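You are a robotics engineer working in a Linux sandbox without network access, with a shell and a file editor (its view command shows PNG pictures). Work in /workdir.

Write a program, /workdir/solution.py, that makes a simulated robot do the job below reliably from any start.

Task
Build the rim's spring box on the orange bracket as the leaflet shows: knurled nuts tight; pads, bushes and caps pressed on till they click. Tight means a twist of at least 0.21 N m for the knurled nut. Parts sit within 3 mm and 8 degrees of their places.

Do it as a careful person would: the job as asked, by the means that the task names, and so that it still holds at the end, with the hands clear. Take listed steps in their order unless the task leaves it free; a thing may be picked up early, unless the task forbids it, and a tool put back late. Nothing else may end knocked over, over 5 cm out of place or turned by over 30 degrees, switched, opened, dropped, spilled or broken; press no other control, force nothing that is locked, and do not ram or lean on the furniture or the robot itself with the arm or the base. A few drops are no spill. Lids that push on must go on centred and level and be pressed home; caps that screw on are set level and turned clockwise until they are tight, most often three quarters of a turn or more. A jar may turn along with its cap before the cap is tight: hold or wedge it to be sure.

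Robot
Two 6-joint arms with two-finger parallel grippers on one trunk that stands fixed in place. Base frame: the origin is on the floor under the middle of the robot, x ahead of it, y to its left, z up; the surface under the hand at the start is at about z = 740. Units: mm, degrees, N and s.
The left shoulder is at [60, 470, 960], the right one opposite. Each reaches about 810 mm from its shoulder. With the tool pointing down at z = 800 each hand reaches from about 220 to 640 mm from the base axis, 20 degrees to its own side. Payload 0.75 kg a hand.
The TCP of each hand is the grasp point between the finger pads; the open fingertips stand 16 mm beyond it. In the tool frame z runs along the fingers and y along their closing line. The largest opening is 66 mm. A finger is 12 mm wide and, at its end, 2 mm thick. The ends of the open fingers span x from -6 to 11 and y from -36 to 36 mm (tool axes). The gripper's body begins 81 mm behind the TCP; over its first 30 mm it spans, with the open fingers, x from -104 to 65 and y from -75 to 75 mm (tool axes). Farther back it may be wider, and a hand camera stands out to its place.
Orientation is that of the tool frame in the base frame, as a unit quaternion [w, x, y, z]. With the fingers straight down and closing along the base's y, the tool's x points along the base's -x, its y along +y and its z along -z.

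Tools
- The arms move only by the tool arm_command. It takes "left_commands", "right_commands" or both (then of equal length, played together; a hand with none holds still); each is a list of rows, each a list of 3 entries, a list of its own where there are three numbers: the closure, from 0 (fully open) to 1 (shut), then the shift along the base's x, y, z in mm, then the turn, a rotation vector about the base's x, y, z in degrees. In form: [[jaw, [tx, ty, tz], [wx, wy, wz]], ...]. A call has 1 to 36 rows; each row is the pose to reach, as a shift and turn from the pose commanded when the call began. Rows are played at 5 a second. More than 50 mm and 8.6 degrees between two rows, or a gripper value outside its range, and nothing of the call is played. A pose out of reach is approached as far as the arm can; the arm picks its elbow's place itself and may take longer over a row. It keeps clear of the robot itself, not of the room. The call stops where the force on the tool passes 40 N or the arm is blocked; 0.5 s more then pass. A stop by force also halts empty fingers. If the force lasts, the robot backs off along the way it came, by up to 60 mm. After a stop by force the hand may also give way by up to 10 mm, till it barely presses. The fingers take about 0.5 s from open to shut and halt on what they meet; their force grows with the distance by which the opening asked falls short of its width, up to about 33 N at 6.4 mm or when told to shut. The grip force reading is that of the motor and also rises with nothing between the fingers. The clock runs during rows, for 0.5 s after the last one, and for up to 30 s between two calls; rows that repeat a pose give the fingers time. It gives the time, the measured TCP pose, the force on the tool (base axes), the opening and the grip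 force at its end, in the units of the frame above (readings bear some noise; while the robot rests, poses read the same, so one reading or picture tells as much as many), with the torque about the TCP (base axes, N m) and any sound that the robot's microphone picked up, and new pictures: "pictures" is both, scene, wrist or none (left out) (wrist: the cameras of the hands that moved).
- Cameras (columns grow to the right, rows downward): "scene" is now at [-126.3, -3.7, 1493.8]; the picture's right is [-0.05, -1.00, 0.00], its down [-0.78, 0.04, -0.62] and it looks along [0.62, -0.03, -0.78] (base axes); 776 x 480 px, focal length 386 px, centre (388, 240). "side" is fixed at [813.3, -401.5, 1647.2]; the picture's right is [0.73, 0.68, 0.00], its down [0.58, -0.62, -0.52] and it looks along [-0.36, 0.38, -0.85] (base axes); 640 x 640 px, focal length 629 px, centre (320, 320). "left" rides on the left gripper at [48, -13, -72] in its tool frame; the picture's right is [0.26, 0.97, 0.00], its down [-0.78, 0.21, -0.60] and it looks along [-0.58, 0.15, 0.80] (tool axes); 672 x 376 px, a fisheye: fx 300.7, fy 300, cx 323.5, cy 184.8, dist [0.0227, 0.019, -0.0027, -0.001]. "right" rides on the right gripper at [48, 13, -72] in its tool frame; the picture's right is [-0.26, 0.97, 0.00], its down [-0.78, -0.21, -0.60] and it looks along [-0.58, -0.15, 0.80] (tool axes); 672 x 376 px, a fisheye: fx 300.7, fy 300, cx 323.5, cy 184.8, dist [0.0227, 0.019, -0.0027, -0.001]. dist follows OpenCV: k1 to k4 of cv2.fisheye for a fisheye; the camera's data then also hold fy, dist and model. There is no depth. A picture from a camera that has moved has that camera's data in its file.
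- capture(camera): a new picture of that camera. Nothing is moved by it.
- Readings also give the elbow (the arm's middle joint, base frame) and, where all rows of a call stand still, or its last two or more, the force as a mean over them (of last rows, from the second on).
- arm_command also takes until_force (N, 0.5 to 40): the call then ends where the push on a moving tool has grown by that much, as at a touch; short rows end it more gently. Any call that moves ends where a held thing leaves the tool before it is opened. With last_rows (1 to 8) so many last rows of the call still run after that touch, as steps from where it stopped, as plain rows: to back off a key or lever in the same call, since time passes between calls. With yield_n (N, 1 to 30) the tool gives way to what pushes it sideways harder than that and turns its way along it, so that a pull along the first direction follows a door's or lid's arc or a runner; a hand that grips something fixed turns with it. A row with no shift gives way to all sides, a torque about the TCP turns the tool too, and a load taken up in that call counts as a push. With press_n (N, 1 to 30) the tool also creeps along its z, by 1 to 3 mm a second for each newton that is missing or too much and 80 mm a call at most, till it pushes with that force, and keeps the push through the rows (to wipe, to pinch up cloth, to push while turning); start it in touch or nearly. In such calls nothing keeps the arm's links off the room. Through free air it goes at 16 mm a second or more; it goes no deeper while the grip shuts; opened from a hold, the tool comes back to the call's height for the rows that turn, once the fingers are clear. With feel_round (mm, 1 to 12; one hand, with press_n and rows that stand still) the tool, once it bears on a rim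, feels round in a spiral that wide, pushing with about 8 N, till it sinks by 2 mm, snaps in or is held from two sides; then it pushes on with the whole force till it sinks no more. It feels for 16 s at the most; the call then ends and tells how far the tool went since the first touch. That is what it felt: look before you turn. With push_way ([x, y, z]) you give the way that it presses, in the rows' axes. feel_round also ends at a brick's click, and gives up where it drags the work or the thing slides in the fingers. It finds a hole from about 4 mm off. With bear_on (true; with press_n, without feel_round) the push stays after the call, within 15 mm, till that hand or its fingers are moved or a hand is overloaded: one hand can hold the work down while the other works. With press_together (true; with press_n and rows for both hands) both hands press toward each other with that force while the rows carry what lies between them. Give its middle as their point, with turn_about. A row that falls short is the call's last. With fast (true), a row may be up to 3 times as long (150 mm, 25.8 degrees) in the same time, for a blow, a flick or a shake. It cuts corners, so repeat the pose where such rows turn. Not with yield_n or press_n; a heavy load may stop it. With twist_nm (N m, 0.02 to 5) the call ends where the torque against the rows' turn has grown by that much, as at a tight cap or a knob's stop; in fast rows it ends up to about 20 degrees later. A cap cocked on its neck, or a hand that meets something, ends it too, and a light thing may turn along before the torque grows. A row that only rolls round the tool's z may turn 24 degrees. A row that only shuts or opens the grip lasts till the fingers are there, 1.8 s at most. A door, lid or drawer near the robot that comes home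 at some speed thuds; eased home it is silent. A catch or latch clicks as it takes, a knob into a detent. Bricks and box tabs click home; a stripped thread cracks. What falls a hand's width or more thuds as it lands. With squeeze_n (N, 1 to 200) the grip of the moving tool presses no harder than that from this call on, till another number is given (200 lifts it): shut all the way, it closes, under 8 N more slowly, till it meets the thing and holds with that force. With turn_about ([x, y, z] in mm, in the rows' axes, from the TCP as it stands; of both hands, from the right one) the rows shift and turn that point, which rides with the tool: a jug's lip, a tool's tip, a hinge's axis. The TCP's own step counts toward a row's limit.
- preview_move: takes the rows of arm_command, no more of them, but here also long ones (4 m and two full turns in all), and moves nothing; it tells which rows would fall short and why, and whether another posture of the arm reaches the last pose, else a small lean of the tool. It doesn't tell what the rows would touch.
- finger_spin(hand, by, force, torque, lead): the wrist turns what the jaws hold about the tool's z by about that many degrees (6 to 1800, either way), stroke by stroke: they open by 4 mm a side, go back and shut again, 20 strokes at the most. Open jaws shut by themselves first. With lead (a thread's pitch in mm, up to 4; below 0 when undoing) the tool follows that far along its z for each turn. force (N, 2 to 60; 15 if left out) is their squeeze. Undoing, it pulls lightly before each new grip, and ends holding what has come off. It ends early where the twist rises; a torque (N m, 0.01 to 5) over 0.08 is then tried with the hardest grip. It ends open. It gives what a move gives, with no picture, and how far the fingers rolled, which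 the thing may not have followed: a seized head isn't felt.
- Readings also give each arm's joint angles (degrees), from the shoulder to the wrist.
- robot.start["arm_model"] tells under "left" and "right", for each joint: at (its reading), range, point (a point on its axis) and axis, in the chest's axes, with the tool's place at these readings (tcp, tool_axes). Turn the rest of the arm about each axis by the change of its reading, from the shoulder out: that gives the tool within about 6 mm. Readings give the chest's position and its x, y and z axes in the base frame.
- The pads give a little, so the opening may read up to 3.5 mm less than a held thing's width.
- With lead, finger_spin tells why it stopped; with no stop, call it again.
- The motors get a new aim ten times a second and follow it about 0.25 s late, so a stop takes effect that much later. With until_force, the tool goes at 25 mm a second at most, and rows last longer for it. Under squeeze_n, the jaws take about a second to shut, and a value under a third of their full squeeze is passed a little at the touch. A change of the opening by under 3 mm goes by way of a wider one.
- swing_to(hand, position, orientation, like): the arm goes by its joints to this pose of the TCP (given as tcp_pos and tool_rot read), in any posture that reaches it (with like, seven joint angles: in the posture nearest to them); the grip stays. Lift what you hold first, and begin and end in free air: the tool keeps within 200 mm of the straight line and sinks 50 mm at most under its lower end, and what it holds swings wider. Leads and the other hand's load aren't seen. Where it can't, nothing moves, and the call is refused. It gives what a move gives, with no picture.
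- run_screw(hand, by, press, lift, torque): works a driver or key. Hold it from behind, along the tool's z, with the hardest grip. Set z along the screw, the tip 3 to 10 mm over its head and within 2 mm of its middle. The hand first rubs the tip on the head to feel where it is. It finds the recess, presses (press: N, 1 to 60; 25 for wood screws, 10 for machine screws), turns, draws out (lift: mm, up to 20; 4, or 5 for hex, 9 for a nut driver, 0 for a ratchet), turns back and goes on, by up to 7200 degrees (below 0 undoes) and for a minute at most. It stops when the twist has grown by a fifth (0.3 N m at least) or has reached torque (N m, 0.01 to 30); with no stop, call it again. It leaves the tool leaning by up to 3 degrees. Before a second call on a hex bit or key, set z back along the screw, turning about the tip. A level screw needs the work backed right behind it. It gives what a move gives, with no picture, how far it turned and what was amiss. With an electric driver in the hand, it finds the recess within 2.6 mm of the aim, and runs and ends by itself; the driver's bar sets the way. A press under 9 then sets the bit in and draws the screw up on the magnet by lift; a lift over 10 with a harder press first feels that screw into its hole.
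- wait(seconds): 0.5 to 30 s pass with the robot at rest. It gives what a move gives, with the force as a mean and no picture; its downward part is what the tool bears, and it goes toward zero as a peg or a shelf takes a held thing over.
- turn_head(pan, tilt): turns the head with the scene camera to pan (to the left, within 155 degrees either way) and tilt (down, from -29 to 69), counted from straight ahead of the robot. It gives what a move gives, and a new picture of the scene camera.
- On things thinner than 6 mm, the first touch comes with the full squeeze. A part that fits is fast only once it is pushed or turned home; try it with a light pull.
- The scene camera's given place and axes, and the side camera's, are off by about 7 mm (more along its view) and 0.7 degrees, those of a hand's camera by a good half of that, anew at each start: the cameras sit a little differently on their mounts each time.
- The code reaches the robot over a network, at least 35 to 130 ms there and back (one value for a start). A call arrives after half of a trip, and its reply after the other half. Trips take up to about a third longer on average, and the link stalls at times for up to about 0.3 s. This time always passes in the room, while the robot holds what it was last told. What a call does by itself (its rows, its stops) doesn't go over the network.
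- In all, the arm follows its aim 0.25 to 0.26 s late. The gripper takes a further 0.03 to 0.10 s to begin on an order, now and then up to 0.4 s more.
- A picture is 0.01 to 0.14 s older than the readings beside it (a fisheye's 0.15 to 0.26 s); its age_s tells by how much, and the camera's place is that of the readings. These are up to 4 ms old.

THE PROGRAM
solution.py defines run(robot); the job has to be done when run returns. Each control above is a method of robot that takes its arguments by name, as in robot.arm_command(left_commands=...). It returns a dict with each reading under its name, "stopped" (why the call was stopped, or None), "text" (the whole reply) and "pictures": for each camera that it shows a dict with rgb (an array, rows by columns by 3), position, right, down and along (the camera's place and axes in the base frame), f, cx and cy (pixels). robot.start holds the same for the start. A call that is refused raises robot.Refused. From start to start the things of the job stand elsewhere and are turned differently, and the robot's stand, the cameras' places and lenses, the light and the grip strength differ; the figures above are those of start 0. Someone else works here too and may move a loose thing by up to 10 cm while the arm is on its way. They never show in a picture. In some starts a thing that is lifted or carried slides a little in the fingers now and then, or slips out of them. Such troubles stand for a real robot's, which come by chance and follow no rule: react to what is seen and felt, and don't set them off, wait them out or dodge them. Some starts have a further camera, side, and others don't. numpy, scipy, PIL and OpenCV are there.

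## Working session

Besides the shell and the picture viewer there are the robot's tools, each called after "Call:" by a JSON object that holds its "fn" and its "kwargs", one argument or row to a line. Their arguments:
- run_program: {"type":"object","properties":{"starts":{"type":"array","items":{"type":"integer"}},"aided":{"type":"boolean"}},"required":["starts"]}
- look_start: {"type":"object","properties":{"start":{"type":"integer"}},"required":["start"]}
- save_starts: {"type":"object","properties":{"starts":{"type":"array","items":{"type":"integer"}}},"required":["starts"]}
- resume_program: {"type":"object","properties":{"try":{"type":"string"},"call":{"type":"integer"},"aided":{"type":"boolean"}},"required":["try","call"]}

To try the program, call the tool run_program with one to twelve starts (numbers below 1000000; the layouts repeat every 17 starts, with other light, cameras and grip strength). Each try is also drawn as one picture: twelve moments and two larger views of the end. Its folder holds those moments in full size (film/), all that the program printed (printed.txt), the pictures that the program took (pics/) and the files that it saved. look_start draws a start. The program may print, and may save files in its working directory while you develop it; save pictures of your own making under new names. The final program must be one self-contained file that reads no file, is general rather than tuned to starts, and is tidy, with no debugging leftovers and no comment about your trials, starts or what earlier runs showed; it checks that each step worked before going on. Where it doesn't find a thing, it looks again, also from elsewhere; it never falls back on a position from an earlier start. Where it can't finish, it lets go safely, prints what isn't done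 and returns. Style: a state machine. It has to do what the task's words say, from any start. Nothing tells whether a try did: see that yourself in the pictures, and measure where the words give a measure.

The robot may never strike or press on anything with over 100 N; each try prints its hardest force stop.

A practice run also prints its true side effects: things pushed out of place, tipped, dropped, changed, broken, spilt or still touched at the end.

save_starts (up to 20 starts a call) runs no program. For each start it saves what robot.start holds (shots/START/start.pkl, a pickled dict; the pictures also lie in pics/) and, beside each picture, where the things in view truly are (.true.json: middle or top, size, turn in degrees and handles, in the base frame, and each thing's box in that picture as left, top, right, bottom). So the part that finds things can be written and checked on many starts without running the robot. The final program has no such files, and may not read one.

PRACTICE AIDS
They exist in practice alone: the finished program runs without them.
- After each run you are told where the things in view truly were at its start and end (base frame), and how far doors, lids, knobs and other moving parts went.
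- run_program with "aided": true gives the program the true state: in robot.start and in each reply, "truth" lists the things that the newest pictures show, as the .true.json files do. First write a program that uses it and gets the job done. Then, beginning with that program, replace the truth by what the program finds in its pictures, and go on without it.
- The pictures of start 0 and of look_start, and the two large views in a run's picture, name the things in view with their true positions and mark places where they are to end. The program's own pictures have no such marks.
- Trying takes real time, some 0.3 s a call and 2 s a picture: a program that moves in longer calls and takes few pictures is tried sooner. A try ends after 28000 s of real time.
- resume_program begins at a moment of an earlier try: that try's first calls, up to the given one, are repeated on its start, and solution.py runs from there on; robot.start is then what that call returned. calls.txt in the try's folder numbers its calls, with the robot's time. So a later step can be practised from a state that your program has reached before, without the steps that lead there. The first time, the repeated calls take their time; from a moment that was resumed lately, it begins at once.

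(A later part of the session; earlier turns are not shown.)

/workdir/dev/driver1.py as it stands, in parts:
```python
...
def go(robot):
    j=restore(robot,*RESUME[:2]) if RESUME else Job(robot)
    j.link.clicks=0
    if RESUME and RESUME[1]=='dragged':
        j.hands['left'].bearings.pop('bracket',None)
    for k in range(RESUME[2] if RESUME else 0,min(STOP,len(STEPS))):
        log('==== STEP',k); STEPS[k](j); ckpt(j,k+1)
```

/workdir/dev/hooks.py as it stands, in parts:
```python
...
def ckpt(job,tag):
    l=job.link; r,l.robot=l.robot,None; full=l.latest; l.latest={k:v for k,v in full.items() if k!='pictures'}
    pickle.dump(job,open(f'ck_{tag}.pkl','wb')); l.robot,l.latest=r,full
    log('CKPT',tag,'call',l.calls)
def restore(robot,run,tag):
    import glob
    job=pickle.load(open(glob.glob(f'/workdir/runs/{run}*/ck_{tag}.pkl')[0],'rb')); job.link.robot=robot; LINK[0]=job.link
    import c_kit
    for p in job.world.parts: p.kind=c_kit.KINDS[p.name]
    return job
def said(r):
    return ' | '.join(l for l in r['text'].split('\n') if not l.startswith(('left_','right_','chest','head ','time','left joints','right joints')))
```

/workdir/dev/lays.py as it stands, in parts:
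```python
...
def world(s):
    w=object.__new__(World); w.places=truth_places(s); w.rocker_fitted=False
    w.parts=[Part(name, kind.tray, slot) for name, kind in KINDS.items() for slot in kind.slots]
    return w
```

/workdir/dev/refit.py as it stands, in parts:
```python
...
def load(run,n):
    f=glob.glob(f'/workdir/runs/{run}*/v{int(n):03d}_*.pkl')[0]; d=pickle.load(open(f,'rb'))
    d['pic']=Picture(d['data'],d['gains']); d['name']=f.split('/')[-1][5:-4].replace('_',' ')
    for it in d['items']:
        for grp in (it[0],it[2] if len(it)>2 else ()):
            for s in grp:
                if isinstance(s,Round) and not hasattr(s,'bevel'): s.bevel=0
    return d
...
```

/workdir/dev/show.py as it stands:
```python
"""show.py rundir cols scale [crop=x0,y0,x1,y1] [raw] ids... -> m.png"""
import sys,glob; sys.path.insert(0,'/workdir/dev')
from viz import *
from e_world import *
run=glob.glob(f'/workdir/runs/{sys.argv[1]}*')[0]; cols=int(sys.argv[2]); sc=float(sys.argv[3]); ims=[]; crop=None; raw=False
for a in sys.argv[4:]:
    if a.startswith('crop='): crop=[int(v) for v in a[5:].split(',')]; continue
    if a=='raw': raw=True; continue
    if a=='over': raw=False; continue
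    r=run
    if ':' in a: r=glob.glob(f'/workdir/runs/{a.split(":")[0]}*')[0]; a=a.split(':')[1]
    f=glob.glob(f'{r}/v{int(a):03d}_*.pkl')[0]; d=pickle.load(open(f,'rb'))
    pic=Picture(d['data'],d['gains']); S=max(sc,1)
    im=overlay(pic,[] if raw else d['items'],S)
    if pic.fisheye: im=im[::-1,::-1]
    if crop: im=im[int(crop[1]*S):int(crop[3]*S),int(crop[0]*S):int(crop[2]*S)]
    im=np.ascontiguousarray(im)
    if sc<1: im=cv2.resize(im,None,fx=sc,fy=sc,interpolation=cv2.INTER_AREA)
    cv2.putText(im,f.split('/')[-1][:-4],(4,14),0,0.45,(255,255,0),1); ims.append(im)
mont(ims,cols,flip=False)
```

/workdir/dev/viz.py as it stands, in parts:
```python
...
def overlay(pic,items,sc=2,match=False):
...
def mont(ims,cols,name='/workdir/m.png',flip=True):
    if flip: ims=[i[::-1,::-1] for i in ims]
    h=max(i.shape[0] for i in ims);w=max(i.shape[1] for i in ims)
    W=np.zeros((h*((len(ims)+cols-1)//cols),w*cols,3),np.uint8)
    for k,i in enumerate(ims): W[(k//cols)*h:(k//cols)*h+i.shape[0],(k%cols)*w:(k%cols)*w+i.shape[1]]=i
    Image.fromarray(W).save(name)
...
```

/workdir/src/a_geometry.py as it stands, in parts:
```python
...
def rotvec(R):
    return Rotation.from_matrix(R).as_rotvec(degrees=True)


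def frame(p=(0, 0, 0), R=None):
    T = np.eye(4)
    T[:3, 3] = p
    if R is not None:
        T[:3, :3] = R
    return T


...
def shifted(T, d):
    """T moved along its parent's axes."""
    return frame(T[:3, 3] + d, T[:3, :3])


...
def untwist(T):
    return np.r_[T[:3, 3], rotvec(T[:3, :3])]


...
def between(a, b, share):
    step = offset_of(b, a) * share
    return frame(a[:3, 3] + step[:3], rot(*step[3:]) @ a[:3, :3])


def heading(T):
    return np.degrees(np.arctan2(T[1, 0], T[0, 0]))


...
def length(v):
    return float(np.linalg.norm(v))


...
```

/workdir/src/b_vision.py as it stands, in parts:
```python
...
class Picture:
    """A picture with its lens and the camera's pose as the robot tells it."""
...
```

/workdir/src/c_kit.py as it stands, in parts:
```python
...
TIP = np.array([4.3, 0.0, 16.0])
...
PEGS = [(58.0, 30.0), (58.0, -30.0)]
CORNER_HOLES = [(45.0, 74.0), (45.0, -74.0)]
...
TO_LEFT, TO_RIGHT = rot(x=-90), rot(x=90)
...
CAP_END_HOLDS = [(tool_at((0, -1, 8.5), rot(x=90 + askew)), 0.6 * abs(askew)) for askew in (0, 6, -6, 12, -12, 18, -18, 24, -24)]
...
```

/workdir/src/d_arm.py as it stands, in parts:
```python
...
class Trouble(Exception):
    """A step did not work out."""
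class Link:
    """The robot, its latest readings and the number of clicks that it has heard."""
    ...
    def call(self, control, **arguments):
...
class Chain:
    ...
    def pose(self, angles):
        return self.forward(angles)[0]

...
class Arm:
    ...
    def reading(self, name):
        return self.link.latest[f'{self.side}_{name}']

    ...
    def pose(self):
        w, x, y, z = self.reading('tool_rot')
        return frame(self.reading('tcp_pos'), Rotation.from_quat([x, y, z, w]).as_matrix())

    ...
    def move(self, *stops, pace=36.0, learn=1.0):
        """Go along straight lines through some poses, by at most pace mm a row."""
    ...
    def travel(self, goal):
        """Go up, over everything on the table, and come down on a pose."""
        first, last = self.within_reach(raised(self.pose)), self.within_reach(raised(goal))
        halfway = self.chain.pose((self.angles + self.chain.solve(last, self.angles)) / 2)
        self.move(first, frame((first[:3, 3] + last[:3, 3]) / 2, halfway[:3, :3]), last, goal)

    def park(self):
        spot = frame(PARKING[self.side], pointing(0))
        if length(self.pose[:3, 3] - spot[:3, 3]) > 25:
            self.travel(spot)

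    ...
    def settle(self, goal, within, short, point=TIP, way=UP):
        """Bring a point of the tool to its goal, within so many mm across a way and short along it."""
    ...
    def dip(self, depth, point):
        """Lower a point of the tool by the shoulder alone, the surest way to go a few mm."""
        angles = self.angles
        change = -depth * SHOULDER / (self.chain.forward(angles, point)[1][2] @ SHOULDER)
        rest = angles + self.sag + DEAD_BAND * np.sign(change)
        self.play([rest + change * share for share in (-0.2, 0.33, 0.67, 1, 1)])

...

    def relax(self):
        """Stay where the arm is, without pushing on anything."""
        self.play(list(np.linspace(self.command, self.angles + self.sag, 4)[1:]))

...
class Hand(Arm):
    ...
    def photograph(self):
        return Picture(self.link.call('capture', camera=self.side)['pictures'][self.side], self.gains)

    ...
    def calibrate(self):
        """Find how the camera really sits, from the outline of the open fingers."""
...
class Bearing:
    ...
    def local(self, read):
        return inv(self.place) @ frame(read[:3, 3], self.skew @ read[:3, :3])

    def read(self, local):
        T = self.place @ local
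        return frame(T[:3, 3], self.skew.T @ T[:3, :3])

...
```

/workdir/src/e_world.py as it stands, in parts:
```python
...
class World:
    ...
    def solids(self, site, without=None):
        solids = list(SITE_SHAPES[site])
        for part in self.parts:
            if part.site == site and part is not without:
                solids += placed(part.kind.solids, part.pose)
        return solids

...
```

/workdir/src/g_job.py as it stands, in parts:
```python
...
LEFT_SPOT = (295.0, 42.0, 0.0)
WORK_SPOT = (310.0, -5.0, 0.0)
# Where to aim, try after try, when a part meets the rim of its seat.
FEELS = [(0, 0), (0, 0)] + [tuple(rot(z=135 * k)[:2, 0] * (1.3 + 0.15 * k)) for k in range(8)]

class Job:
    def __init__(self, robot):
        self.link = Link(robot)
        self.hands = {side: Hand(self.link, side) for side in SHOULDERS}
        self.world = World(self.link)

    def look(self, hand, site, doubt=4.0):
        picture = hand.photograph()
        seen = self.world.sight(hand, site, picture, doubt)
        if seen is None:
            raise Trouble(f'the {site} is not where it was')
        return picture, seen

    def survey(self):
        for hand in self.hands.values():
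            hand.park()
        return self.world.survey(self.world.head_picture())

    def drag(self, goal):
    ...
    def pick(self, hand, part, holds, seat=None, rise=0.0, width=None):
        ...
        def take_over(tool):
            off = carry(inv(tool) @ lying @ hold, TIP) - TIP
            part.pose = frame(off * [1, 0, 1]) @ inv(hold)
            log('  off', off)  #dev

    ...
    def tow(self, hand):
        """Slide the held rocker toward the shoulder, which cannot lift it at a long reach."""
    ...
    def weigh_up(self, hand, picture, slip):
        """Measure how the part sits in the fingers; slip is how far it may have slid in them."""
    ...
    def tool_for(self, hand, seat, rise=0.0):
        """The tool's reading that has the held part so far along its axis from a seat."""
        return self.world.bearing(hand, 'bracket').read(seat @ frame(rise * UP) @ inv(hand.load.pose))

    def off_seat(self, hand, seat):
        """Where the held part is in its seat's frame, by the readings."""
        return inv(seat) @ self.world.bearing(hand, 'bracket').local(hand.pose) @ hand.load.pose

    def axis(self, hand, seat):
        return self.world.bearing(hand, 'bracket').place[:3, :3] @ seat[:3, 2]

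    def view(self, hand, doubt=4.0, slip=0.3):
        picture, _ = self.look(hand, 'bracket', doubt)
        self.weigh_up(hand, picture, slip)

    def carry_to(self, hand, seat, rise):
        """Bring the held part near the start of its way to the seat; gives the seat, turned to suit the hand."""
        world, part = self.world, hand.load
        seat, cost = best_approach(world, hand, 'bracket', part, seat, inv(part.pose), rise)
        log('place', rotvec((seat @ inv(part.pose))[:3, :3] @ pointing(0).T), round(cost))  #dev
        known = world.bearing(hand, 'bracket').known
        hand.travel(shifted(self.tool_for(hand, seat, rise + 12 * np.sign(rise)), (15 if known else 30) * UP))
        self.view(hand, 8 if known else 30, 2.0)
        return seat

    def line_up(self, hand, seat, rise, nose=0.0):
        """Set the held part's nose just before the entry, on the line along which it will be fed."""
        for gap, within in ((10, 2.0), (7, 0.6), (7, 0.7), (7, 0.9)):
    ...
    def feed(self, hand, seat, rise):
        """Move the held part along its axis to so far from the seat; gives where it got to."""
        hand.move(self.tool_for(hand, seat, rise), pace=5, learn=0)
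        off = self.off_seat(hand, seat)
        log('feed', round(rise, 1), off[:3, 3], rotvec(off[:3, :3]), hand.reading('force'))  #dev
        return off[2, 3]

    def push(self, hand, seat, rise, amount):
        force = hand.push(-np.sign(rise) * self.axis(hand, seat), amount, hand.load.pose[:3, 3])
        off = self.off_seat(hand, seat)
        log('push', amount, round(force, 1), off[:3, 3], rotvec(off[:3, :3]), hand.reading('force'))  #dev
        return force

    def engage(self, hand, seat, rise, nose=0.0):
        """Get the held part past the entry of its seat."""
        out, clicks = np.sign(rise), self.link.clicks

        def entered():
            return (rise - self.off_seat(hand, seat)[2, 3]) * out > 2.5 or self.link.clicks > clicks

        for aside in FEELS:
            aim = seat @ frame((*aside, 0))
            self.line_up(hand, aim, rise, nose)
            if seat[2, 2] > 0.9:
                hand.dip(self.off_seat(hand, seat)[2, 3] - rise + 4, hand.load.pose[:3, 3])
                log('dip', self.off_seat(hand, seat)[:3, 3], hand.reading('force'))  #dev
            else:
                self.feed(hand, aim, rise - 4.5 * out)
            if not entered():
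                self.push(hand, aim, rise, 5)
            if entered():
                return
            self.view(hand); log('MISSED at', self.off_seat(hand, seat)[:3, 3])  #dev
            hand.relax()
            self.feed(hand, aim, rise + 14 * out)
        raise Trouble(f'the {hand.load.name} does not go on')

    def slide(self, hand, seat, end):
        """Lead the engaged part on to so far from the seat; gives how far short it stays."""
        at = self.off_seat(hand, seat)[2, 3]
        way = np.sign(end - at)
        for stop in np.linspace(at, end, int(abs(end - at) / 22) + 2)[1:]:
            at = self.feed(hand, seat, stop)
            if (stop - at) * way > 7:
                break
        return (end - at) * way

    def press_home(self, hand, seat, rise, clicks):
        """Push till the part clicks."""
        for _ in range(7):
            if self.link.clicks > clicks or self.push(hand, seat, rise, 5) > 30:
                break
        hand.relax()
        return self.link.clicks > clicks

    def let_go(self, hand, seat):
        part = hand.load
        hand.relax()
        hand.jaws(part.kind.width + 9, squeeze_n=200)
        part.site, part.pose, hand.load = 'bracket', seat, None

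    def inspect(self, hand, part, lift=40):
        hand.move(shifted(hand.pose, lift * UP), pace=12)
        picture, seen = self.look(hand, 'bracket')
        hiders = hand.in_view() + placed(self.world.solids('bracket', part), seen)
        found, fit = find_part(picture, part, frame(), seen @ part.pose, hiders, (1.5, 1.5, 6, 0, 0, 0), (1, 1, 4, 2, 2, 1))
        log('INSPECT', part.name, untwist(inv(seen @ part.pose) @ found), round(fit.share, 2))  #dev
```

View /workdir/m.png

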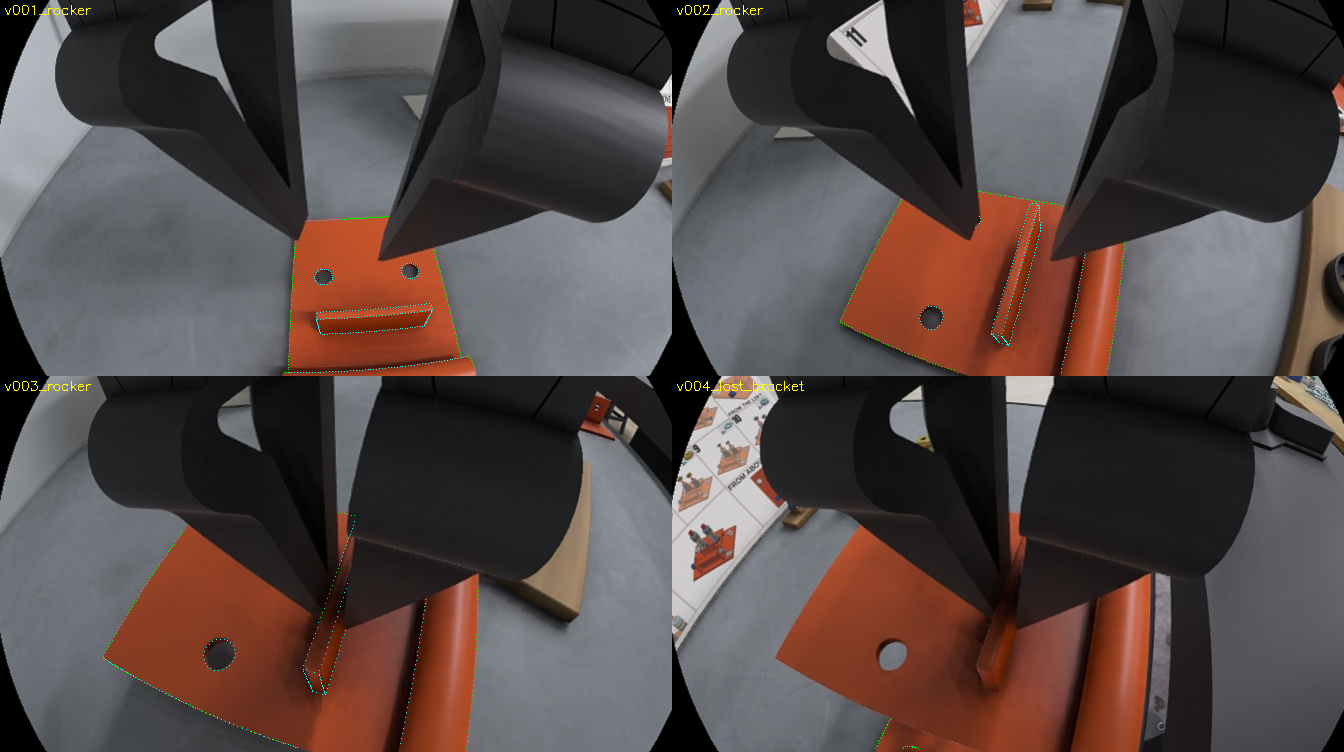

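```bash
cd /workdir; python3 - <<'E'
p='src/g_job.py'; s=open(p).read()
s=s.replace('''    def view(self, hand, doubt=4.0, slip=0.3):
        picture, _ = self.look(hand, 'bracket', doubt)
        self.weigh_up(hand, picture, slip)
''','''    def view(self, hand, doubt=4.0, slip=0.3):
        hidden = hand.load.name == 'rocker'
        self.weigh_up(hand, hand.photograph() if hidden else self.look(hand, 'bracket', doubt)[0], slip)

    def look_round_load(self, hand, seat, rise):
        """Find the bracket from both sides, for a load that hides it from straight above."""
        bearing, seen = self.world.bearing(hand, 'bracket'), []
        for go, aside in ((hand.travel, (75, 45, 0)), (hand.move, (-60, -10, 0))):
            go(self.tool_for(hand, frame(aside) @ seat, rise + 25))
            self.weigh_up(hand, self.look(hand, 'bracket', 8 if bearing.known else 30)[0], 2.0)
            seen.append((bearing.place, frame(R=bearing.skew)))
            log('bearing', bearing.place[:3, 3], heading(bearing.place), rotvec(bearing.skew))  #dev
        bearing.place, skew = (between(first, second, 0.55) for first, second in zip(*seen))
        bearing.skew = skew[:3, :3]
        hand.move(self.tool_for(hand, seat, rise + 25))
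''')
s=s.replace('''        known = world.bearing(hand, 'bracket').known
        hand.travel(shifted(self.tool_for(hand, seat, rise + 12 * np.sign(rise)), (15 if known else 30) * UP))
        self.view(hand, 8 if known else 30, 2.0)
''','''        known = world.bearing(hand, 'bracket').known
        if part.name == 'rocker':
            self.look_round_load(hand, seat, rise)
        else:
            hand.travel(shifted(self.tool_for(hand, seat, rise + 12 * np.sign(rise)), (15 if known else 30) * UP))
            self.view(hand, 8 if known else 30, 2.0)
''')
open(p,'w').write(s)
E
cp dev/driver2.py solution.py
```

```text
(no output)
```

Call:
{"fn": "resume_program", "kwargs": {
  "try": "017_start0",
  "call": 196
}}

```text
start 0: the program ran to its end; ended at 425 s after 78 calls; force stops 0; side effects: none; picture: runs/022_start0/film.png
truly, at the start (base frame, mm): rim bracket middle [587.0, 13.0, 794.0], turned -82.0 degrees; rocker plate middle [647.0, 245.0, 754.0], turned -95.0 degrees; hinge pin middle [671.0, -267.0, 770.0], turned 0.0 degrees; spring cup middle [471.0, 290.0, 757.0], turned -117.0 degrees; coil spring middle [574.0, -196.0, 774.0], turned -99.0 degrees; spring keeper middle [559.0, -295.0, 758.0], turned -99.0 degrees; keeper washer middle [521.0, -188.0, 761.0], turned -99.0 degrees; spring cup middle [448.0, 245.0, 757.0], turned -117.0 degrees; coil spring middle [566.0, -245.0, 774.0], turned -29.0 degrees; spring keeper middle [551.0, -344.0, 758.0], turned -99.0 degrees; keeper washer middle [514.0, -238.0, 761.0], turned -99.0 degrees; pin cap middle [670.0, -147.0, 770.0], turned 0.0 degrees; bump pad middle [447.0, 358.0, 760.0], turned -117.0 degrees; mounting bush middle [402.0, 269.0, 759.0], turned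 -117.0 degrees; knurled nut middle [507.0, -287.0, 758.0], turned -99.0 degrees; thread cap middle [463.0, -230.0, 759.0], turned -99.0 degrees
truly, at the end (base frame, mm): rim bracket middle [304.0, -4.0, 794.0], turned -87.0 degrees; rocker plate middle [309.0, -5.0, 775.0], turned -88.0 degrees; hinge pin middle [671.0, -267.0, 770.0], turned 0.0 degrees; spring cup middle [471.0, 289.0, 757.0], turned -117.0 degrees; coil spring middle [574.0, -196.0, 774.0], turned -99.0 degrees; spring keeper middle [559.0, -295.0, 758.0], turned -99.0 degrees; keeper washer middle [521.0, -188.0, 761.0], turned -99.0 degrees; spring cup middle [448.0, 245.0, 757.0], turned -117.0 degrees; coil spring middle [566.0, -245.0, 774.0], turned -29.0 degrees; spring keeper middle [551.0, -344.0, 758.0], turned -99.0 degrees; keeper washer middle [514.0, -238.0, 761.0], turned -99.0 degrees; pin cap middle [670.0, -147.0, 770.0], turned 0.0 degrees; bump pad middle [363.0, -31.0, 753.0], turned 96.0 degrees; mounting bush middle [353.0, -76.0, 748.0], turned -127.0 degrees; knurled nut middle [507.0, -287.0, 758.0], turned -99.0 degrees; thread cap middle [463.0, -230.0, 759.0], turned -99.0 degrees
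```

```bash
cd /workdir; W=200 ./L 022 place "survey|play" | head -70
```

```text
214 place [-0.6 0.1 -90.] 19
216 sight bracket [-1. 1.6 -0.7 0.7 1.4 1.8] share 0.97 90 v004_bracket
216 part rocker [-0.2 -0. -0.2 0.2 0.2 -0.1] share 0.93 111 v005_rocker
216 bearing [301.8 -0. 740.7] 2.7957517354950996 [2.4 -2.3 -3.4]
218 sight bracket [3.4 2.9 -0.9 0.1 0.3 -1.1] share 0.93 63 v006_bracket
218 part rocker [0.1 0. 0. 0. -0.1 0.] share 0.85 100 v007_rocker
218 bearing [305.9 2.8 740.2] 1.7208463193708015 [2.3 -2.6 -3.4]
219 settle [5.9 5.7 15.9] 9.2 15.4 tilt 0.9
220 settle [-1. 0.2 -1.8] 0.9 -1.9 tilt 0.5
221 part rocker [-0. -0. -0. 0. 0.1 -0.] share 0.9 105 v008_rocker
221 line up 0.9 8.1 [-0.1 -0.2 -0.3]
221 settle [-0.9 -0.1 1.2] 1.0 1.1 tilt 0.4
222 settle [-1.7 -1.2 1.] 2.1 1.0 tilt 0.3
223 settle [-0.7 -0.5 2.4] 0.9 2.4 tilt 0.6
224 settle [-0.7 -1.8 3.7] 1.5 3.9 tilt 0.8
225 settle [-1.5 -2.7 -2.2] 3.3 -1.9 tilt 0.3
226 settle [-0.5 0.5 -2.] 0.4 -2.1 tilt 0.6
227 part rocker [-0. 0. -0. 0. 0. -0.] share 0.86 102 v009_rocker
227 line up 0.4 4.9 [0.4 -0.5 0.]
228 dip [0.2 -0.2 88.7] [-4.5, 6.7, -0.8]
229 push 5 3.7 [0.2 -0.3 88.3] [0.9 -0.5 0.1] [-1.1, 2.2, 3.7]
230 part rocker [-0. 0.1 -0. -0.8 0.2 -0.1] share 0.84 99 v010_rocker
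230 MISSED at [0.5 -0.2 88.5]
232 feed 102 [-0.2 -1.7 100.7] [0.2 0.1 0.] [0.9, -1.6, -8.0]
232 settle [-1. -0.1 2.8] 1.3 2.7 tilt 0.3
233 part rocker [0. -0.1 0. 0.7 -0. 0.1] share 0.88 105 v011_rocker
233 line up 1.5 12.5 [0.2 0.8 -0.1]
233 settle [-0.9 -0.6 5.6] 1.5 5.5 tilt 0.8
234 settle [0. -0. -0.7] 0.2 -0.6 tilt 0.3
235 part rocker [0. 0. -0. 0.1 -0. 0.] share 0.87 104 v012_rocker
235 line up 0.1 6.3 [-0. 0.4 0.]
236 dip [0.6 -0.1 89.3] [-4.2, 8.3, 0.1]
237 push 5 3.5 [0.8 -0.6 88.9] [0.6 -0. 0.2] [-1.3, 2.7, 3.5]
238 part rocker [-0. 0. -0. -0.9 0.2 -0.1] share 0.85 100 v013_rocker
238 MISSED at [1.1 -0.6 89.1]
240 feed 102 [-1. -1.3 102.] [0.3 -0.3 -0.] [1.4, -2.4, -9.0]
240 settle [-3.1 0.2 4.1] 3.5 3.8 tilt 0.4
241 settle [0.4 1. 4.7] 1.8 4.4 tilt 1.3
242 part rocker [0. -0. 0. 0.8 0.1 0.1] share 0.9 106 v014_rocker
242 line up 1.8 14.2 [0.5 -0.4 0.]
242 settle [0.4 0.5 7.4] 1.7 7.2 tilt 0.7
243 settle [-0.5 -2.3 2.2] 2.1 2.5 tilt 0.3
244 settle [-0.8 0.5 1.3] 1.2 1.2 tilt 0.4
245 settle [1.2 -0.8 2.3] 1.0 2.5 tilt 0.6
246 settle [0.2 0.3 2.3] 0.7 2.2 tilt 0.5
247 part rocker [-0. -0. 0. 0.1 0. 0.] share 0.88 104 v015_rocker
247 line up 0.7 9.2 [0.4 -0.3 -0.1]
248 dip [1.6 -0.5 89.] [-2.7, 4.8, -0.1]
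249 push 5 4.6 [0.3 -0.6 88.6] [0.9 -0.2 -0.3] [-3.2, 4.0, 4.6]
250 part rocker [-0. 0.1 0. -0.8 0.2 -0.] share 0.87 102 v016_rocker
250 MISSED at [1.9 -0.6 88.8]
252 feed 102 [-1.3 1. 98.4] [0.6 0.1 0.2] [4.2, -6.4, -7.3]
252 settle [0.1 1.7 0.6] 1.8 0.3 tilt 0.6
253 part rocker [-0. -0. 0. 0.7 0. -0.] share 0.91 107 v017_rocker
253 line up 1.7 10.1 [0.6 0.8 0.2]
253 settle [0.1 1.1 3.3] 1.7 3.1 tilt 1.0
254 settle [0.7 -1.5 3.7] 0.9 3.9 tilt 0.7
255 settle [-0.5 2.8 -5.] 1.9 -5.5 tilt 0.5
256 settle [-0.5 -1.5 4.6] 1.2 4.8 tilt 0.2
257 settle [-0. 0.4 -1.3] 0.2 -1.4 tilt 0.2
258 part rocker [1. 0.5 0.3 2. 0.5 0.6] share 0.56 66 v018_rocker
258 part rocker [1. 0.5 0.3 2. 0.5 0.6] share 0.56 66 v019_rocker
258 line up 0.9 4.6 [0.4 1.9 -0.7]
258 settle [-0.3 1.4 -2.2] 0.9 -2.4 tilt 2.0
259 settle [-0.2 1.9 -2.3] 1.5 -2.6 tilt 1.8
260 settle [1. 0.2 -2.] 1.2 -1.9 tilt 1.6
261 settle [-0. -0.1 -1.8] 0.5 -1.8 tilt 2.0
262 part rocker [-0.1 0.5 0.3 0.2 0.2 -0.1] share 0.79 95 v020_rocker
262 line up 0.9 4.9 [0.2 2.1 -0.2]
262 settle [0.4 -0.2 -2.2] 0.9 -2.1 tilt 2.2
```

```bash
cd /workdir; W=200 ./L 022 "#262" "survey|play|settle" | head -70; python3 dev/show.py 022 2 1 4 6 10 $(ls runs/022*/ | grep '^v' | tail -1 | cut -c2-4)
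```

```text
262 part rocker [-0.1 0.5 0.3 0.2 0.2 -0.1] share 0.79 95 v020_rocker
262 line up 0.9 4.9 [0.2 2.1 -0.2]
263 part rocker [-0.4 0.2 0.2 0.1 0.4 -0.3] share 0.81 100 v021_rocker
263 line up 1.2 4.8 [0.6 2.2 0.1]
264 dip [-0.6 -0.9 90.] [-2.5, 2.1, -1.8]
265 push 5 -1.9 [-0.1 -2.1 84.3] [1.1 2.5 -0.4] [0.8, -1.9, -1.9]
266 feed 62.8 [0.4 -1. 62.9] [-0.2 0.1 0.1] [0.1, -0.9, -3.1]
267 feed 41.2 [0.2 -0.8 43.3] [-0.6 -0.1 -0.3] [0.4, -1.8, -2.9]
268 feed 19.6 [0. -0.5 23.9] [-0.5 -0.2 -0.2] [0.8, -1.2, -2.3]
269 feed -2.0 [1.1 -3.2 4.7] [-0.9 0.1 -0.] [-4.4, 10.7, 0.7]
269 short 6.715685771057387
270 part rocker [0.1 -0.9 1.7 -0.6 2. 0.] share 0.82 99 v022_rocker
270 at [0.4 -2.6 3. 1.1 -0.5 0.]
274 sight bracket [0. -0.9 1.6 0.5 -0.5 -0.2] share 0.87 227 v023_bracket
274 part rocker [-0.2 -0.7 0.4 0.8 0.1 0.4] share 0.95 56 v024_rocker
274 INSPECT rocker [-0.2 -0.7 0.4 0.8 0.1 0.4] 0.95
274 CKPT 8 call 274
```

View /workdir/m.png

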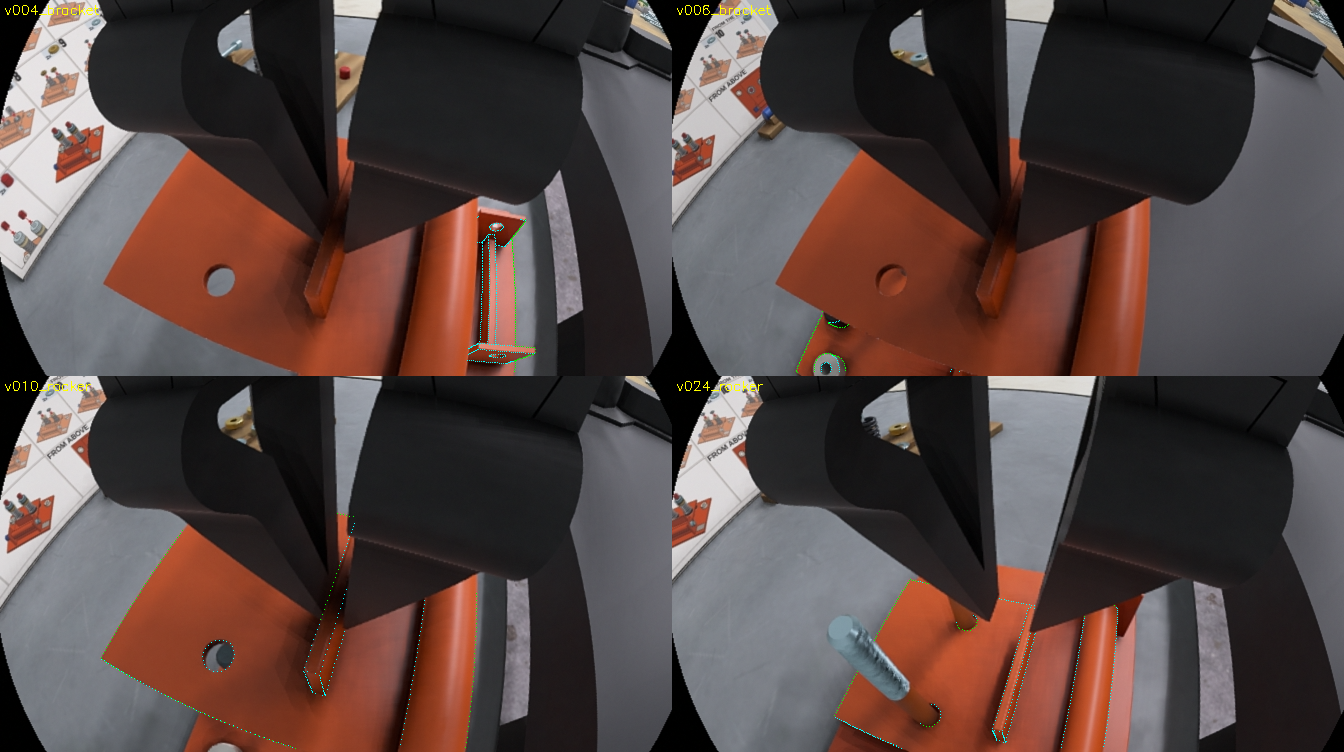

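```bash
cd /workdir; cat dev/viz.py; python3 - <<'E'
import sys,glob,pickle; sys.path.insert(0,'dev'); sys.path.insert(0,'src')
from viz import *
from e_world import *
ims=[]
for k,off in ((10,(0.5,-0.2,88.5)),(13,(1.1,-.6,89.1)),(16,(1.9,-.6,88.8)),(21,(0,0,93))):
    d=pickle.load(open(glob.glob(f'runs/022*/v{k:03d}*')[0],'rb')); pic=Picture(d['data'],d['gains'])
    rock=d['items'][0][1]@inv(d['pivot'])
    br=rock@inv(frame(np.add(off,(0,0,20))))
    im=overlay(pic,[(SITE_SHAPES['bracket'][-4:-3],br),(KINDS['rocker'].solids[-2:-1],rock)],6)[::-1,::-1]
    ims.append(np.ascontiguousarray(im[245*6:315*6,185*6:255*6]))
mont(ims,4,flip=False)
E
```

```text
import sys; sys.path.insert(0,'/workdir/src')
from b_vision import *
import pickle
from PIL import Image
np.set_printoptions(precision=2,suppress=True,linewidth=200)
def overlay(pic,items,sc=2,match=False):
    im=cv2.resize(pic.data['rgb'],None,fx=sc,fy=sc,interpolation=cv2.INTER_CUBIC)
    for it in items:
        solids,pose=it[:2]; hid=it[2] if len(it)>2 else ()
        e=Edges(pic,solids,pose,hid,1.5)
        if not len(e.points): continue
        px,n=e.in_picture(pic,pose)
        for p,b in zip(px,e.bold):
            q=np.round((p+.5)*sc-.5).astype(int); im[q[1],q[0]:q[0]+1]=(0,255,0) if b else (0,255,255)
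            if sc>=2: im[q[1]:q[1]+2,q[0]:q[0]+2]=(0,255,0) if b else (0,255,255)
    return im
def mont(ims,cols,name='/workdir/m.png',flip=True):
    if flip: ims=[i[::-1,::-1] for i in ims]
    h=max(i.shape[0] for i in ims);w=max(i.shape[1] for i in ims)
    W=np.zeros((h*((len(ims)+cols-1)//cols),w*cols,3),np.uint8)
    for k,i in enumerate(ims): W[(k//cols)*h:(k//cols)*h+i.shape[0],(k%cols)*w:(k%cols)*w+i.shape[1]]=i
    Image.fromarray(W).save(name)
def Tq(st,h):
    q=st[h+'_tool_rot']; return frame(st[h+'_tcp_pos'],Rotation.from_quat([q[1],q[2],q[3],q[0]]).as_matrix())
```

View /workdir/m.png

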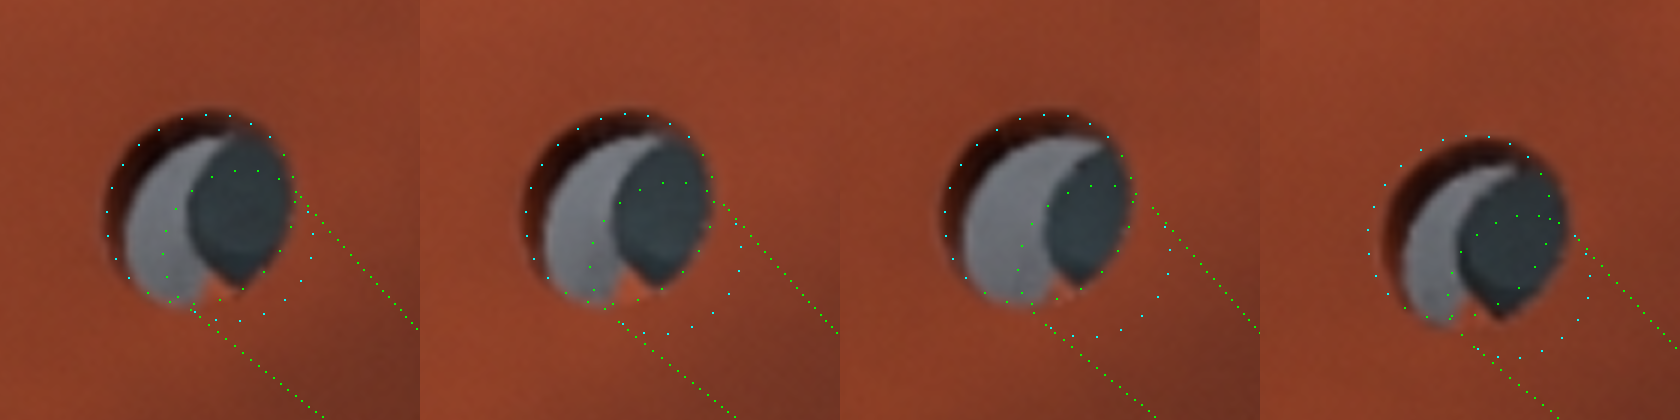

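```bash
cd /workdir; cat > solution.py <<'E'
import sys; sys.path.insert(0,'/workdir/src')
from g_job import *
def run(robot):
    link=Link(robot); h=Arm(link,'left'); h.opening=0
    def show(t): print(t,link.latest['time'],h.angles,h.pose[:3,3],h.reading('force'),said(link.latest),flush=True)
    show('start')
    link.call('arm_command',left_commands=[[1,[0,0,0],[0,0,0]]]*3,press_n=6,feel_round=5,pictures='wrist'); show('feel')
    link.call('wait',seconds=1); show('wait')
    link.call('arm_command',left_commands=[[1,[0,0,0],[0,0,0]]]*3); show('hold')
    link.call('arm_command',left_commands=[[1,[0,0,-5*k],[0,0,0]] for k in range(1,5)],pictures='wrist'); show('down')
E
```

```text
(no output)
```

Call:
{"fn": "resume_program", "kwargs": {
  "try": "022_start0",
  "call": 32
}}

```text
start 0: the program ran to its end; ended at 64 s after 4 calls; force stops 1, the hardest at 40 N; side effects: sb base is still touched; picture: runs/023_start0/film.png
truly, at the start (base frame, mm): rim bracket middle [587.0, 13.0, 794.0], turned -82.0 degrees; rocker plate middle [647.0, 245.0, 754.0], turned -95.0 degrees; hinge pin middle [671.0, -267.0, 770.0], turned 0.0 degrees; spring cup middle [471.0, 290.0, 757.0], turned -117.0 degrees; coil spring middle [574.0, -196.0, 774.0], turned -99.0 degrees; spring keeper middle [559.0, -295.0, 758.0], turned -99.0 degrees; keeper washer middle [521.0, -188.0, 761.0], turned -99.0 degrees; spring cup middle [448.0, 245.0, 757.0], turned -117.0 degrees; coil spring middle [566.0, -245.0, 774.0], turned -29.0 degrees; spring keeper middle [551.0, -344.0, 758.0], turned -99.0 degrees; keeper washer middle [514.0, -238.0, 761.0], turned -99.0 degrees; pin cap middle [670.0, -147.0, 770.0], turned 0.0 degrees; bump pad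 middle [447.0, 358.0, 760.0], turned -117.0 degrees; mounting bush middle [402.0, 269.0, 759.0], turned -117.0 degrees; knurled nut middle [507.0, -287.0, 758.0], turned -99.0 degrees; thread cap middle [463.0, -230.0, 759.0], turned -99.0 degrees
truly, at the end (base frame, mm): rim bracket middle [436.0, 9.0, 794.0], turned -89.0 degrees; rocker plate middle [647.0, 245.0, 754.0], turned -95.0 degrees; hinge pin middle [671.0, -267.0, 770.0], turned 0.0 degrees; spring cup middle [471.0, 290.0, 757.0], turned -117.0 degrees; coil spring middle [574.0, -196.0, 774.0], turned -99.0 degrees; spring keeper middle [559.0, -295.0, 758.0], turned -99.0 degrees; keeper washer middle [521.0, -188.0, 761.0], turned -99.0 degrees; spring cup middle [448.0, 245.0, 757.0], turned -117.0 degrees; coil spring middle [566.0, -245.0, 774.0], turned -29.0 degrees; spring keeper middle [551.0, -344.0, 758.0], turned -99.0 degrees; keeper washer middle [514.0, -238.0, 761.0], turned -99.0 degrees; pin cap middle [670.0, -147.0, 770.0], turned 0.0 degrees; bump pad middle [447.0, 358.0, 760.0], turned -117.0 degrees; mounting bush middle [402.0, 269.0, 759.0], turned -117.0 degrees; knurled nut middle [507.0, -287.0, 758.0], turned -99.0 degrees; thread cap middle [463.0, -230.0, 759.0], turned -99.0 degrees
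start 41.2 [ 57.5  38.4  89.4 -22.6  44.4  78.8] [376.3  74.7 784.8] [7.7, -5.8, -6.7] 
feel 59.2 [ 57.5  38.7  89.5 -24.3  41.4  78.3] [381.7  67.  783.8] [4.0, 4.6, 6.0] the left tool went since the first touch: [5.1, -6.2, -0.9]
wait 60.8 [ 57.5  38.8  89.4 -24.3  41.6  78.2] [381.7  67.  783.7] [3.3, 4.2, 6.7] 
hold 62.0 [ 57.5  38.8  89.4 -24.3  41.6  78.2] [381.7  67.  783.7] [3.9, 3.6, 7.0] 
down 63.6 [ 57.6  38.9  89.3 -24.8  41.5  78.6] [382.1  66.1 783.3] [-1.1, 1.3, 2.9] stops so far: 1, the hardest at 40 N | stopped in row 4 (left hand): the force on the tool passed its limit at 40 N (the readings are from after the stop); the commanded pose is now the measured one
```

```bash
cd /workdir; cat runs/023*/printed.txt; sed -n '28,34p;225,231p' runs/022*/calls.txt | cut -c1-150; wc -l runs/022*/calls.txt
```

```text
start 41.2 [ 57.5  38.4  89.4 -22.6  44.4  78.8] [376.3  74.7 784.8] [7.7, -5.8, -6.7] 
feel 59.2 [ 57.5  38.7  89.5 -24.3  41.4  78.3] [381.7  67.  783.8] [4.0, 4.6, 6.0] the left tool went since the first touch: [5.1, -6.2, -0.9]
wait 60.8 [ 57.5  38.8  89.4 -24.3  41.6  78.2] [381.7  67.  783.7] [3.3, 4.2, 6.7] 
hold 62.0 [ 57.5  38.8  89.4 -24.3  41.6  78.2] [381.7  67.  783.7] [3.9, 3.6, 7.0] 
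down 63.6 [ 57.6  38.9  89.3 -24.8  41.5  78.6] [382.1  66.1 783.3] [-1.1, 1.3, 2.9] stops so far: 1, the hardest at 40 N | stopped in row 4 (left hand): the force on the tool passed its limit at 40 N (the readings are from after the stop); the commanded pose is now the measured one
28 37.5 s arm_command
29 37.6 s capture
30 39.3 s arm_command
31 39.3 s capture
32 41.2 s arm_command
33 41.4 s capture
34 43.1 s arm_command
225 364.6 s arm_command
226 365.8 s arm_command
227 365.9 s capture
228 367.6 s arm_command
229 369.0 s arm_command
230 369.1 s capture
231 370.4 s arm_command
274 runs/022_start0/calls.txt
```

Call:
{"fn": "resume_program", "kwargs": {
  "try": "022_start0",
  "call": 228
}}

```text
start 0: the program ran to its end; ended at 384 s after 4 calls; force stops 0; side effects: sb rocker is still touched; picture: runs/024_start0/film.png
truly, at the start (base frame, mm): rim bracket middle [587.0, 13.0, 794.0], turned -82.0 degrees; rocker plate middle [647.0, 245.0, 754.0], turned -95.0 degrees; hinge pin middle [671.0, -267.0, 770.0], turned 0.0 degrees; spring cup middle [471.0, 290.0, 757.0], turned -117.0 degrees; coil spring middle [574.0, -196.0, 774.0], turned -99.0 degrees; spring keeper middle [559.0, -295.0, 758.0], turned -99.0 degrees; keeper washer middle [521.0, -188.0, 761.0], turned -99.0 degrees; spring cup middle [448.0, 245.0, 757.0], turned -117.0 degrees; coil spring middle [566.0, -245.0, 774.0], turned -29.0 degrees; spring keeper middle [551.0, -344.0, 758.0], turned -99.0 degrees; keeper washer middle [514.0, -238.0, 761.0], turned -99.0 degrees; pin cap middle [670.0, -147.0, 770.0], turned 0.0 degrees; bump pad middle [447.0, 358.0, 760.0], turned -117.0 degrees; mounting bush middle [402.0, 269.0, 759.0], turned -117.0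 degrees; knurled nut middle [507.0, -287.0, 758.0], turned -99.0 degrees; thread cap middle [463.0, -230.0, 759.0], turned -99.0 degrees
truly, at the end (base frame, mm): rim bracket middle [304.0, -4.0, 794.0], turned -87.0 degrees; rocker plate middle [309.0, -5.0, 775.0], turned -87.0 degrees; hinge pin middle [671.0, -267.0, 770.0], turned 0.0 degrees; spring cup middle [471.0, 289.0, 757.0], turned -117.0 degrees; coil spring middle [574.0, -196.0, 774.0], turned -99.0 degrees; spring keeper middle [559.0, -295.0, 758.0], turned -99.0 degrees; keeper washer middle [521.0, -188.0, 761.0], turned -99.0 degrees; spring cup middle [448.0, 245.0, 757.0], turned -117.0 degrees; coil spring middle [566.0, -245.0, 774.0], turned -29.0 degrees; spring keeper middle [551.0, -344.0, 758.0], turned -99.0 degrees; keeper washer middle [514.0, -238.0, 761.0], turned -99.0 degrees; pin cap middle [670.0, -147.0, 770.0], turned 0.0 degrees; bump pad middle [364.0, -31.0, 753.0], turned 96.0 degrees; mounting bush middle [353.0, -76.0, 748.0], turned -127.0 degrees; knurled nut middle [507.0, -287.0, 758.0], turned -99.0 degrees; thread cap middle [463.0, -230.0, 759.0], turned -99.0 degrees
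start 367.5 [ 62.9  38.1  68.    3.1  73.  -22.5] [289.6  -0.4 877. ] [-2.2, 2.7, -2.2] 
feel 380.1 [ 63.2  45.1  71.6   3.1  62.9 -22.6] [288.1  -1.6 795.2] [1.1, 0.8, -3.4] 
wait 381.7 [ 63.2  45.1  71.7   3.1  62.8 -22.6] [288.1  -1.4 794.8] [0.0, 1.2, -2.5] 
hold 382.9 [ 63.1  45.1  71.7   3.1  62.8 -22.6] [288.2  -1.4 794.5] [0.1, 0.9, -3.7] 
down 384.2 [ 63.1  45.6  71.8   3.1  61.7 -22.6] [289.4  -3.3 790.4] [-5.1, 10.7, 21.0]
```

```bash
cd /workdir
python3 - <<'E'
p='src/d_arm.py'; s=open(p).read()
s=s.replace('''    def relax(self):''','''    def feel_round(self, way, force):
        """Push along a way and feel round in a spiral till the load sinks into its seat."""
        rows = {f'{self.side}_commands': [[1.0, [0, 0, 0], [0, 0, 0]]] * 3}
        self.link.call('arm_command', **rows, press_n=force, feel_round=4.5, push_way=way.tolist())
        self.command = self.angles

    def relax(self):''')
open(p,'w').write(s)
p='src/g_job.py'; s=open(p).read()
s=s.replace("((hand.travel, (75, 45, 0)), (hand.move, (-60, -10, 0)))","((hand.travel, (75, 45, 0)), (hand.move, (-80, 5, 0)))").replace("between(first, second, 0.55)","between(first, second, 0.5)")
a=s.index("        for aside in FEELS:"); b=s.index("    def slide(")
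s=s[:a]+'''        for _ in range(4):
            self.line_up(hand, seat, rise, nose)
            if seat[2, 2] > 0.9:
                hand.dip(self.off_seat(hand, seat)[2, 3] - rise + 4, hand.load.pose[:3, 3])
                log('dip', self.off_seat(hand, seat)[:3, 3], hand.reading('force'))  #dev
            else:
                self.feed(hand, seat, rise - 4.5 * out)
            if not entered():
                self.push(hand, seat, rise, 5)
            if not entered():
                self.view(hand); log('MISSED at', self.off_seat(hand, seat)[:3, 3])  #dev
                hand.feel_round(-out * self.axis(hand, seat), 6)
                log('felt', self.off_seat(hand, seat)[:3, 3])  #dev
                self.view(hand, 8, 1.0)
            if entered():
                return
            hand.relax()
            self.feed(hand, seat, rise + 14 * out)
        raise Trouble(f'the {hand.load.name} does not go on')

'''+s[b:]
a=s.index("# Where to aim, try"); b=s.index("\n\nclass Job")
s=s[:a]+s[b:]
open(p,'w').write(s)
E
cat > dev/driver2.py <<'E'
import sys; sys.path.insert(0,'/workdir/src')
from g_job import *
import traceback
RESUME=('022_start0',8,8)
STOP=10
def run(robot):
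    try: go(robot)
    except Exception: log(traceback.format_exc())
def bring(j,spot):
    w=j.world
    for k in range(3):
        p=w.places['bracket']
        if length(p[:2,3]-spot[:2])<12 and abs(heading(p))<5: break
        j.drag(spot); j.survey()
    for h in j.hands.values(): h.bearings.pop('bracket',None)
def first(j,name): return [p for p in j.world.parts if p.name==name and p.site!='bracket'][0]
def put(j,side,name,seat,rise,snap=False,end=-2,nose=0):
    h=j.hands[side]; part=first(j,name); clicks=j.link.clicks
    j.hands['left' if side=='right' else 'right'].park()
    j.pick(h,part,part.kind.holds,seat,rise)
    if name=='rocker': j.tow(h)
    else: h.move(shifted(h.pose,15*UP),pace=6)
    seat=j.carry_to(h,seat,rise)
    j.engage(h,seat,rise,nose)
    if j.link.clicks==clicks: log('short',j.slide(h,seat,end))
    if snap: log('clicked',j.press_home(h,seat,rise,clicks))
    j.view(h,4,2); log('at',untwist(j.off_seat(h,seat)))
    j.let_go(h,seat); j.inspect(h,part)
def start(j):
    for h in j.hands.values(): h.park()
    for h in j.hands.values(): h.calibrate()
    j.survey()
def pass_cap(j):
    h=j.hands['right']; part=first(j,'pin cap'); j.hands['left'].park()
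    j.pick(h,part,CAP_END_HOLDS)
    h.move(shifted(h.pose,20*UP),pace=6)
    b=j.world.bearing(h,'bracket')
    spot=frame((-25,135,9),TO_LEFT)
    seat=j.carry_to(h,spot,1e-3)
    j.view(h,8,1)
    h.settle(j.tool_for(h,frame((0,0,6))@seat),4,3)
    j.view(h)
    h.dip(6+3+ (j.world.bearing(h,'bracket').local(h.pose)@h.load.pose)[2,3]-15,TIP)
    j.view(h); log('at',untwist(j.off_seat(h,seat)))
    j.let_go(h,seat); j.inspect(h,part); j.link.call('wait',seconds=5); j.inspect(h,part,5)
STEPS=[start,lambda j:bring(j,LEFT_SPOT),
  lambda j:put(j,'left','bush',frame((*CORNER_HOLES[0],0)),4,True),lambda j:put(j,'left','bush',frame((*CORNER_HOLES[1],0)),4,True),
  lambda j:put(j,'left','pad',frame((*PEGS[0],4)),8,True),lambda j:put(j,'left','pad',frame((*PEGS[1],4)),8,True),
  lambda j:bring(j,WORK_SPOT),lambda j:put(j,'left','rocker',frame((0,0,20)),88),
  pass_cap,
  lambda j:put(j,'right','pin',frame((-50,-137.5,31.6),TO_LEFT),-52,end=0,nose=135.5),
  ]
def go(robot):
    j=restore(robot,*RESUME[:2]) if RESUME else Job(robot)
    for k in range(RESUME[2] if RESUME else 0,min(STOP,len(STEPS))):
        log('==== STEP',k); STEPS[k](j); ckpt(j,k+1)
E
python3 - <<'E'
p='/workdir/src/g_job.py'; s=open(p).read()
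s=s.replace("""            part.pose = frame(off * [1, 0, 1]) @ inv(hold)
""","""            part.pose = frame(off * [1, 0, 1]) @ squared(inv(hold))
""")
s=s.replace('''class Job:''','''def squared(pose):
    """A part's pose in the tool's frame, once the fingers have turned it square to their faces."""
    nearest = pose[:3, np.argmax(np.abs(pose[1, :3]))]
    if abs(pose[1, 2]) < 0.7 and abs(nearest[1]) < 0.999:
        return pose
    turn = Rotation.align_vectors([[0, np.sign(nearest[1]), 0]], [nearest])[0].as_matrix()
    return frame(TIP - turn @ TIP, turn) @ pose


class Job:''')
open(p,'w').write(s)
E
cp dev/driver2.py solution.py
```

```text
(no output)
```

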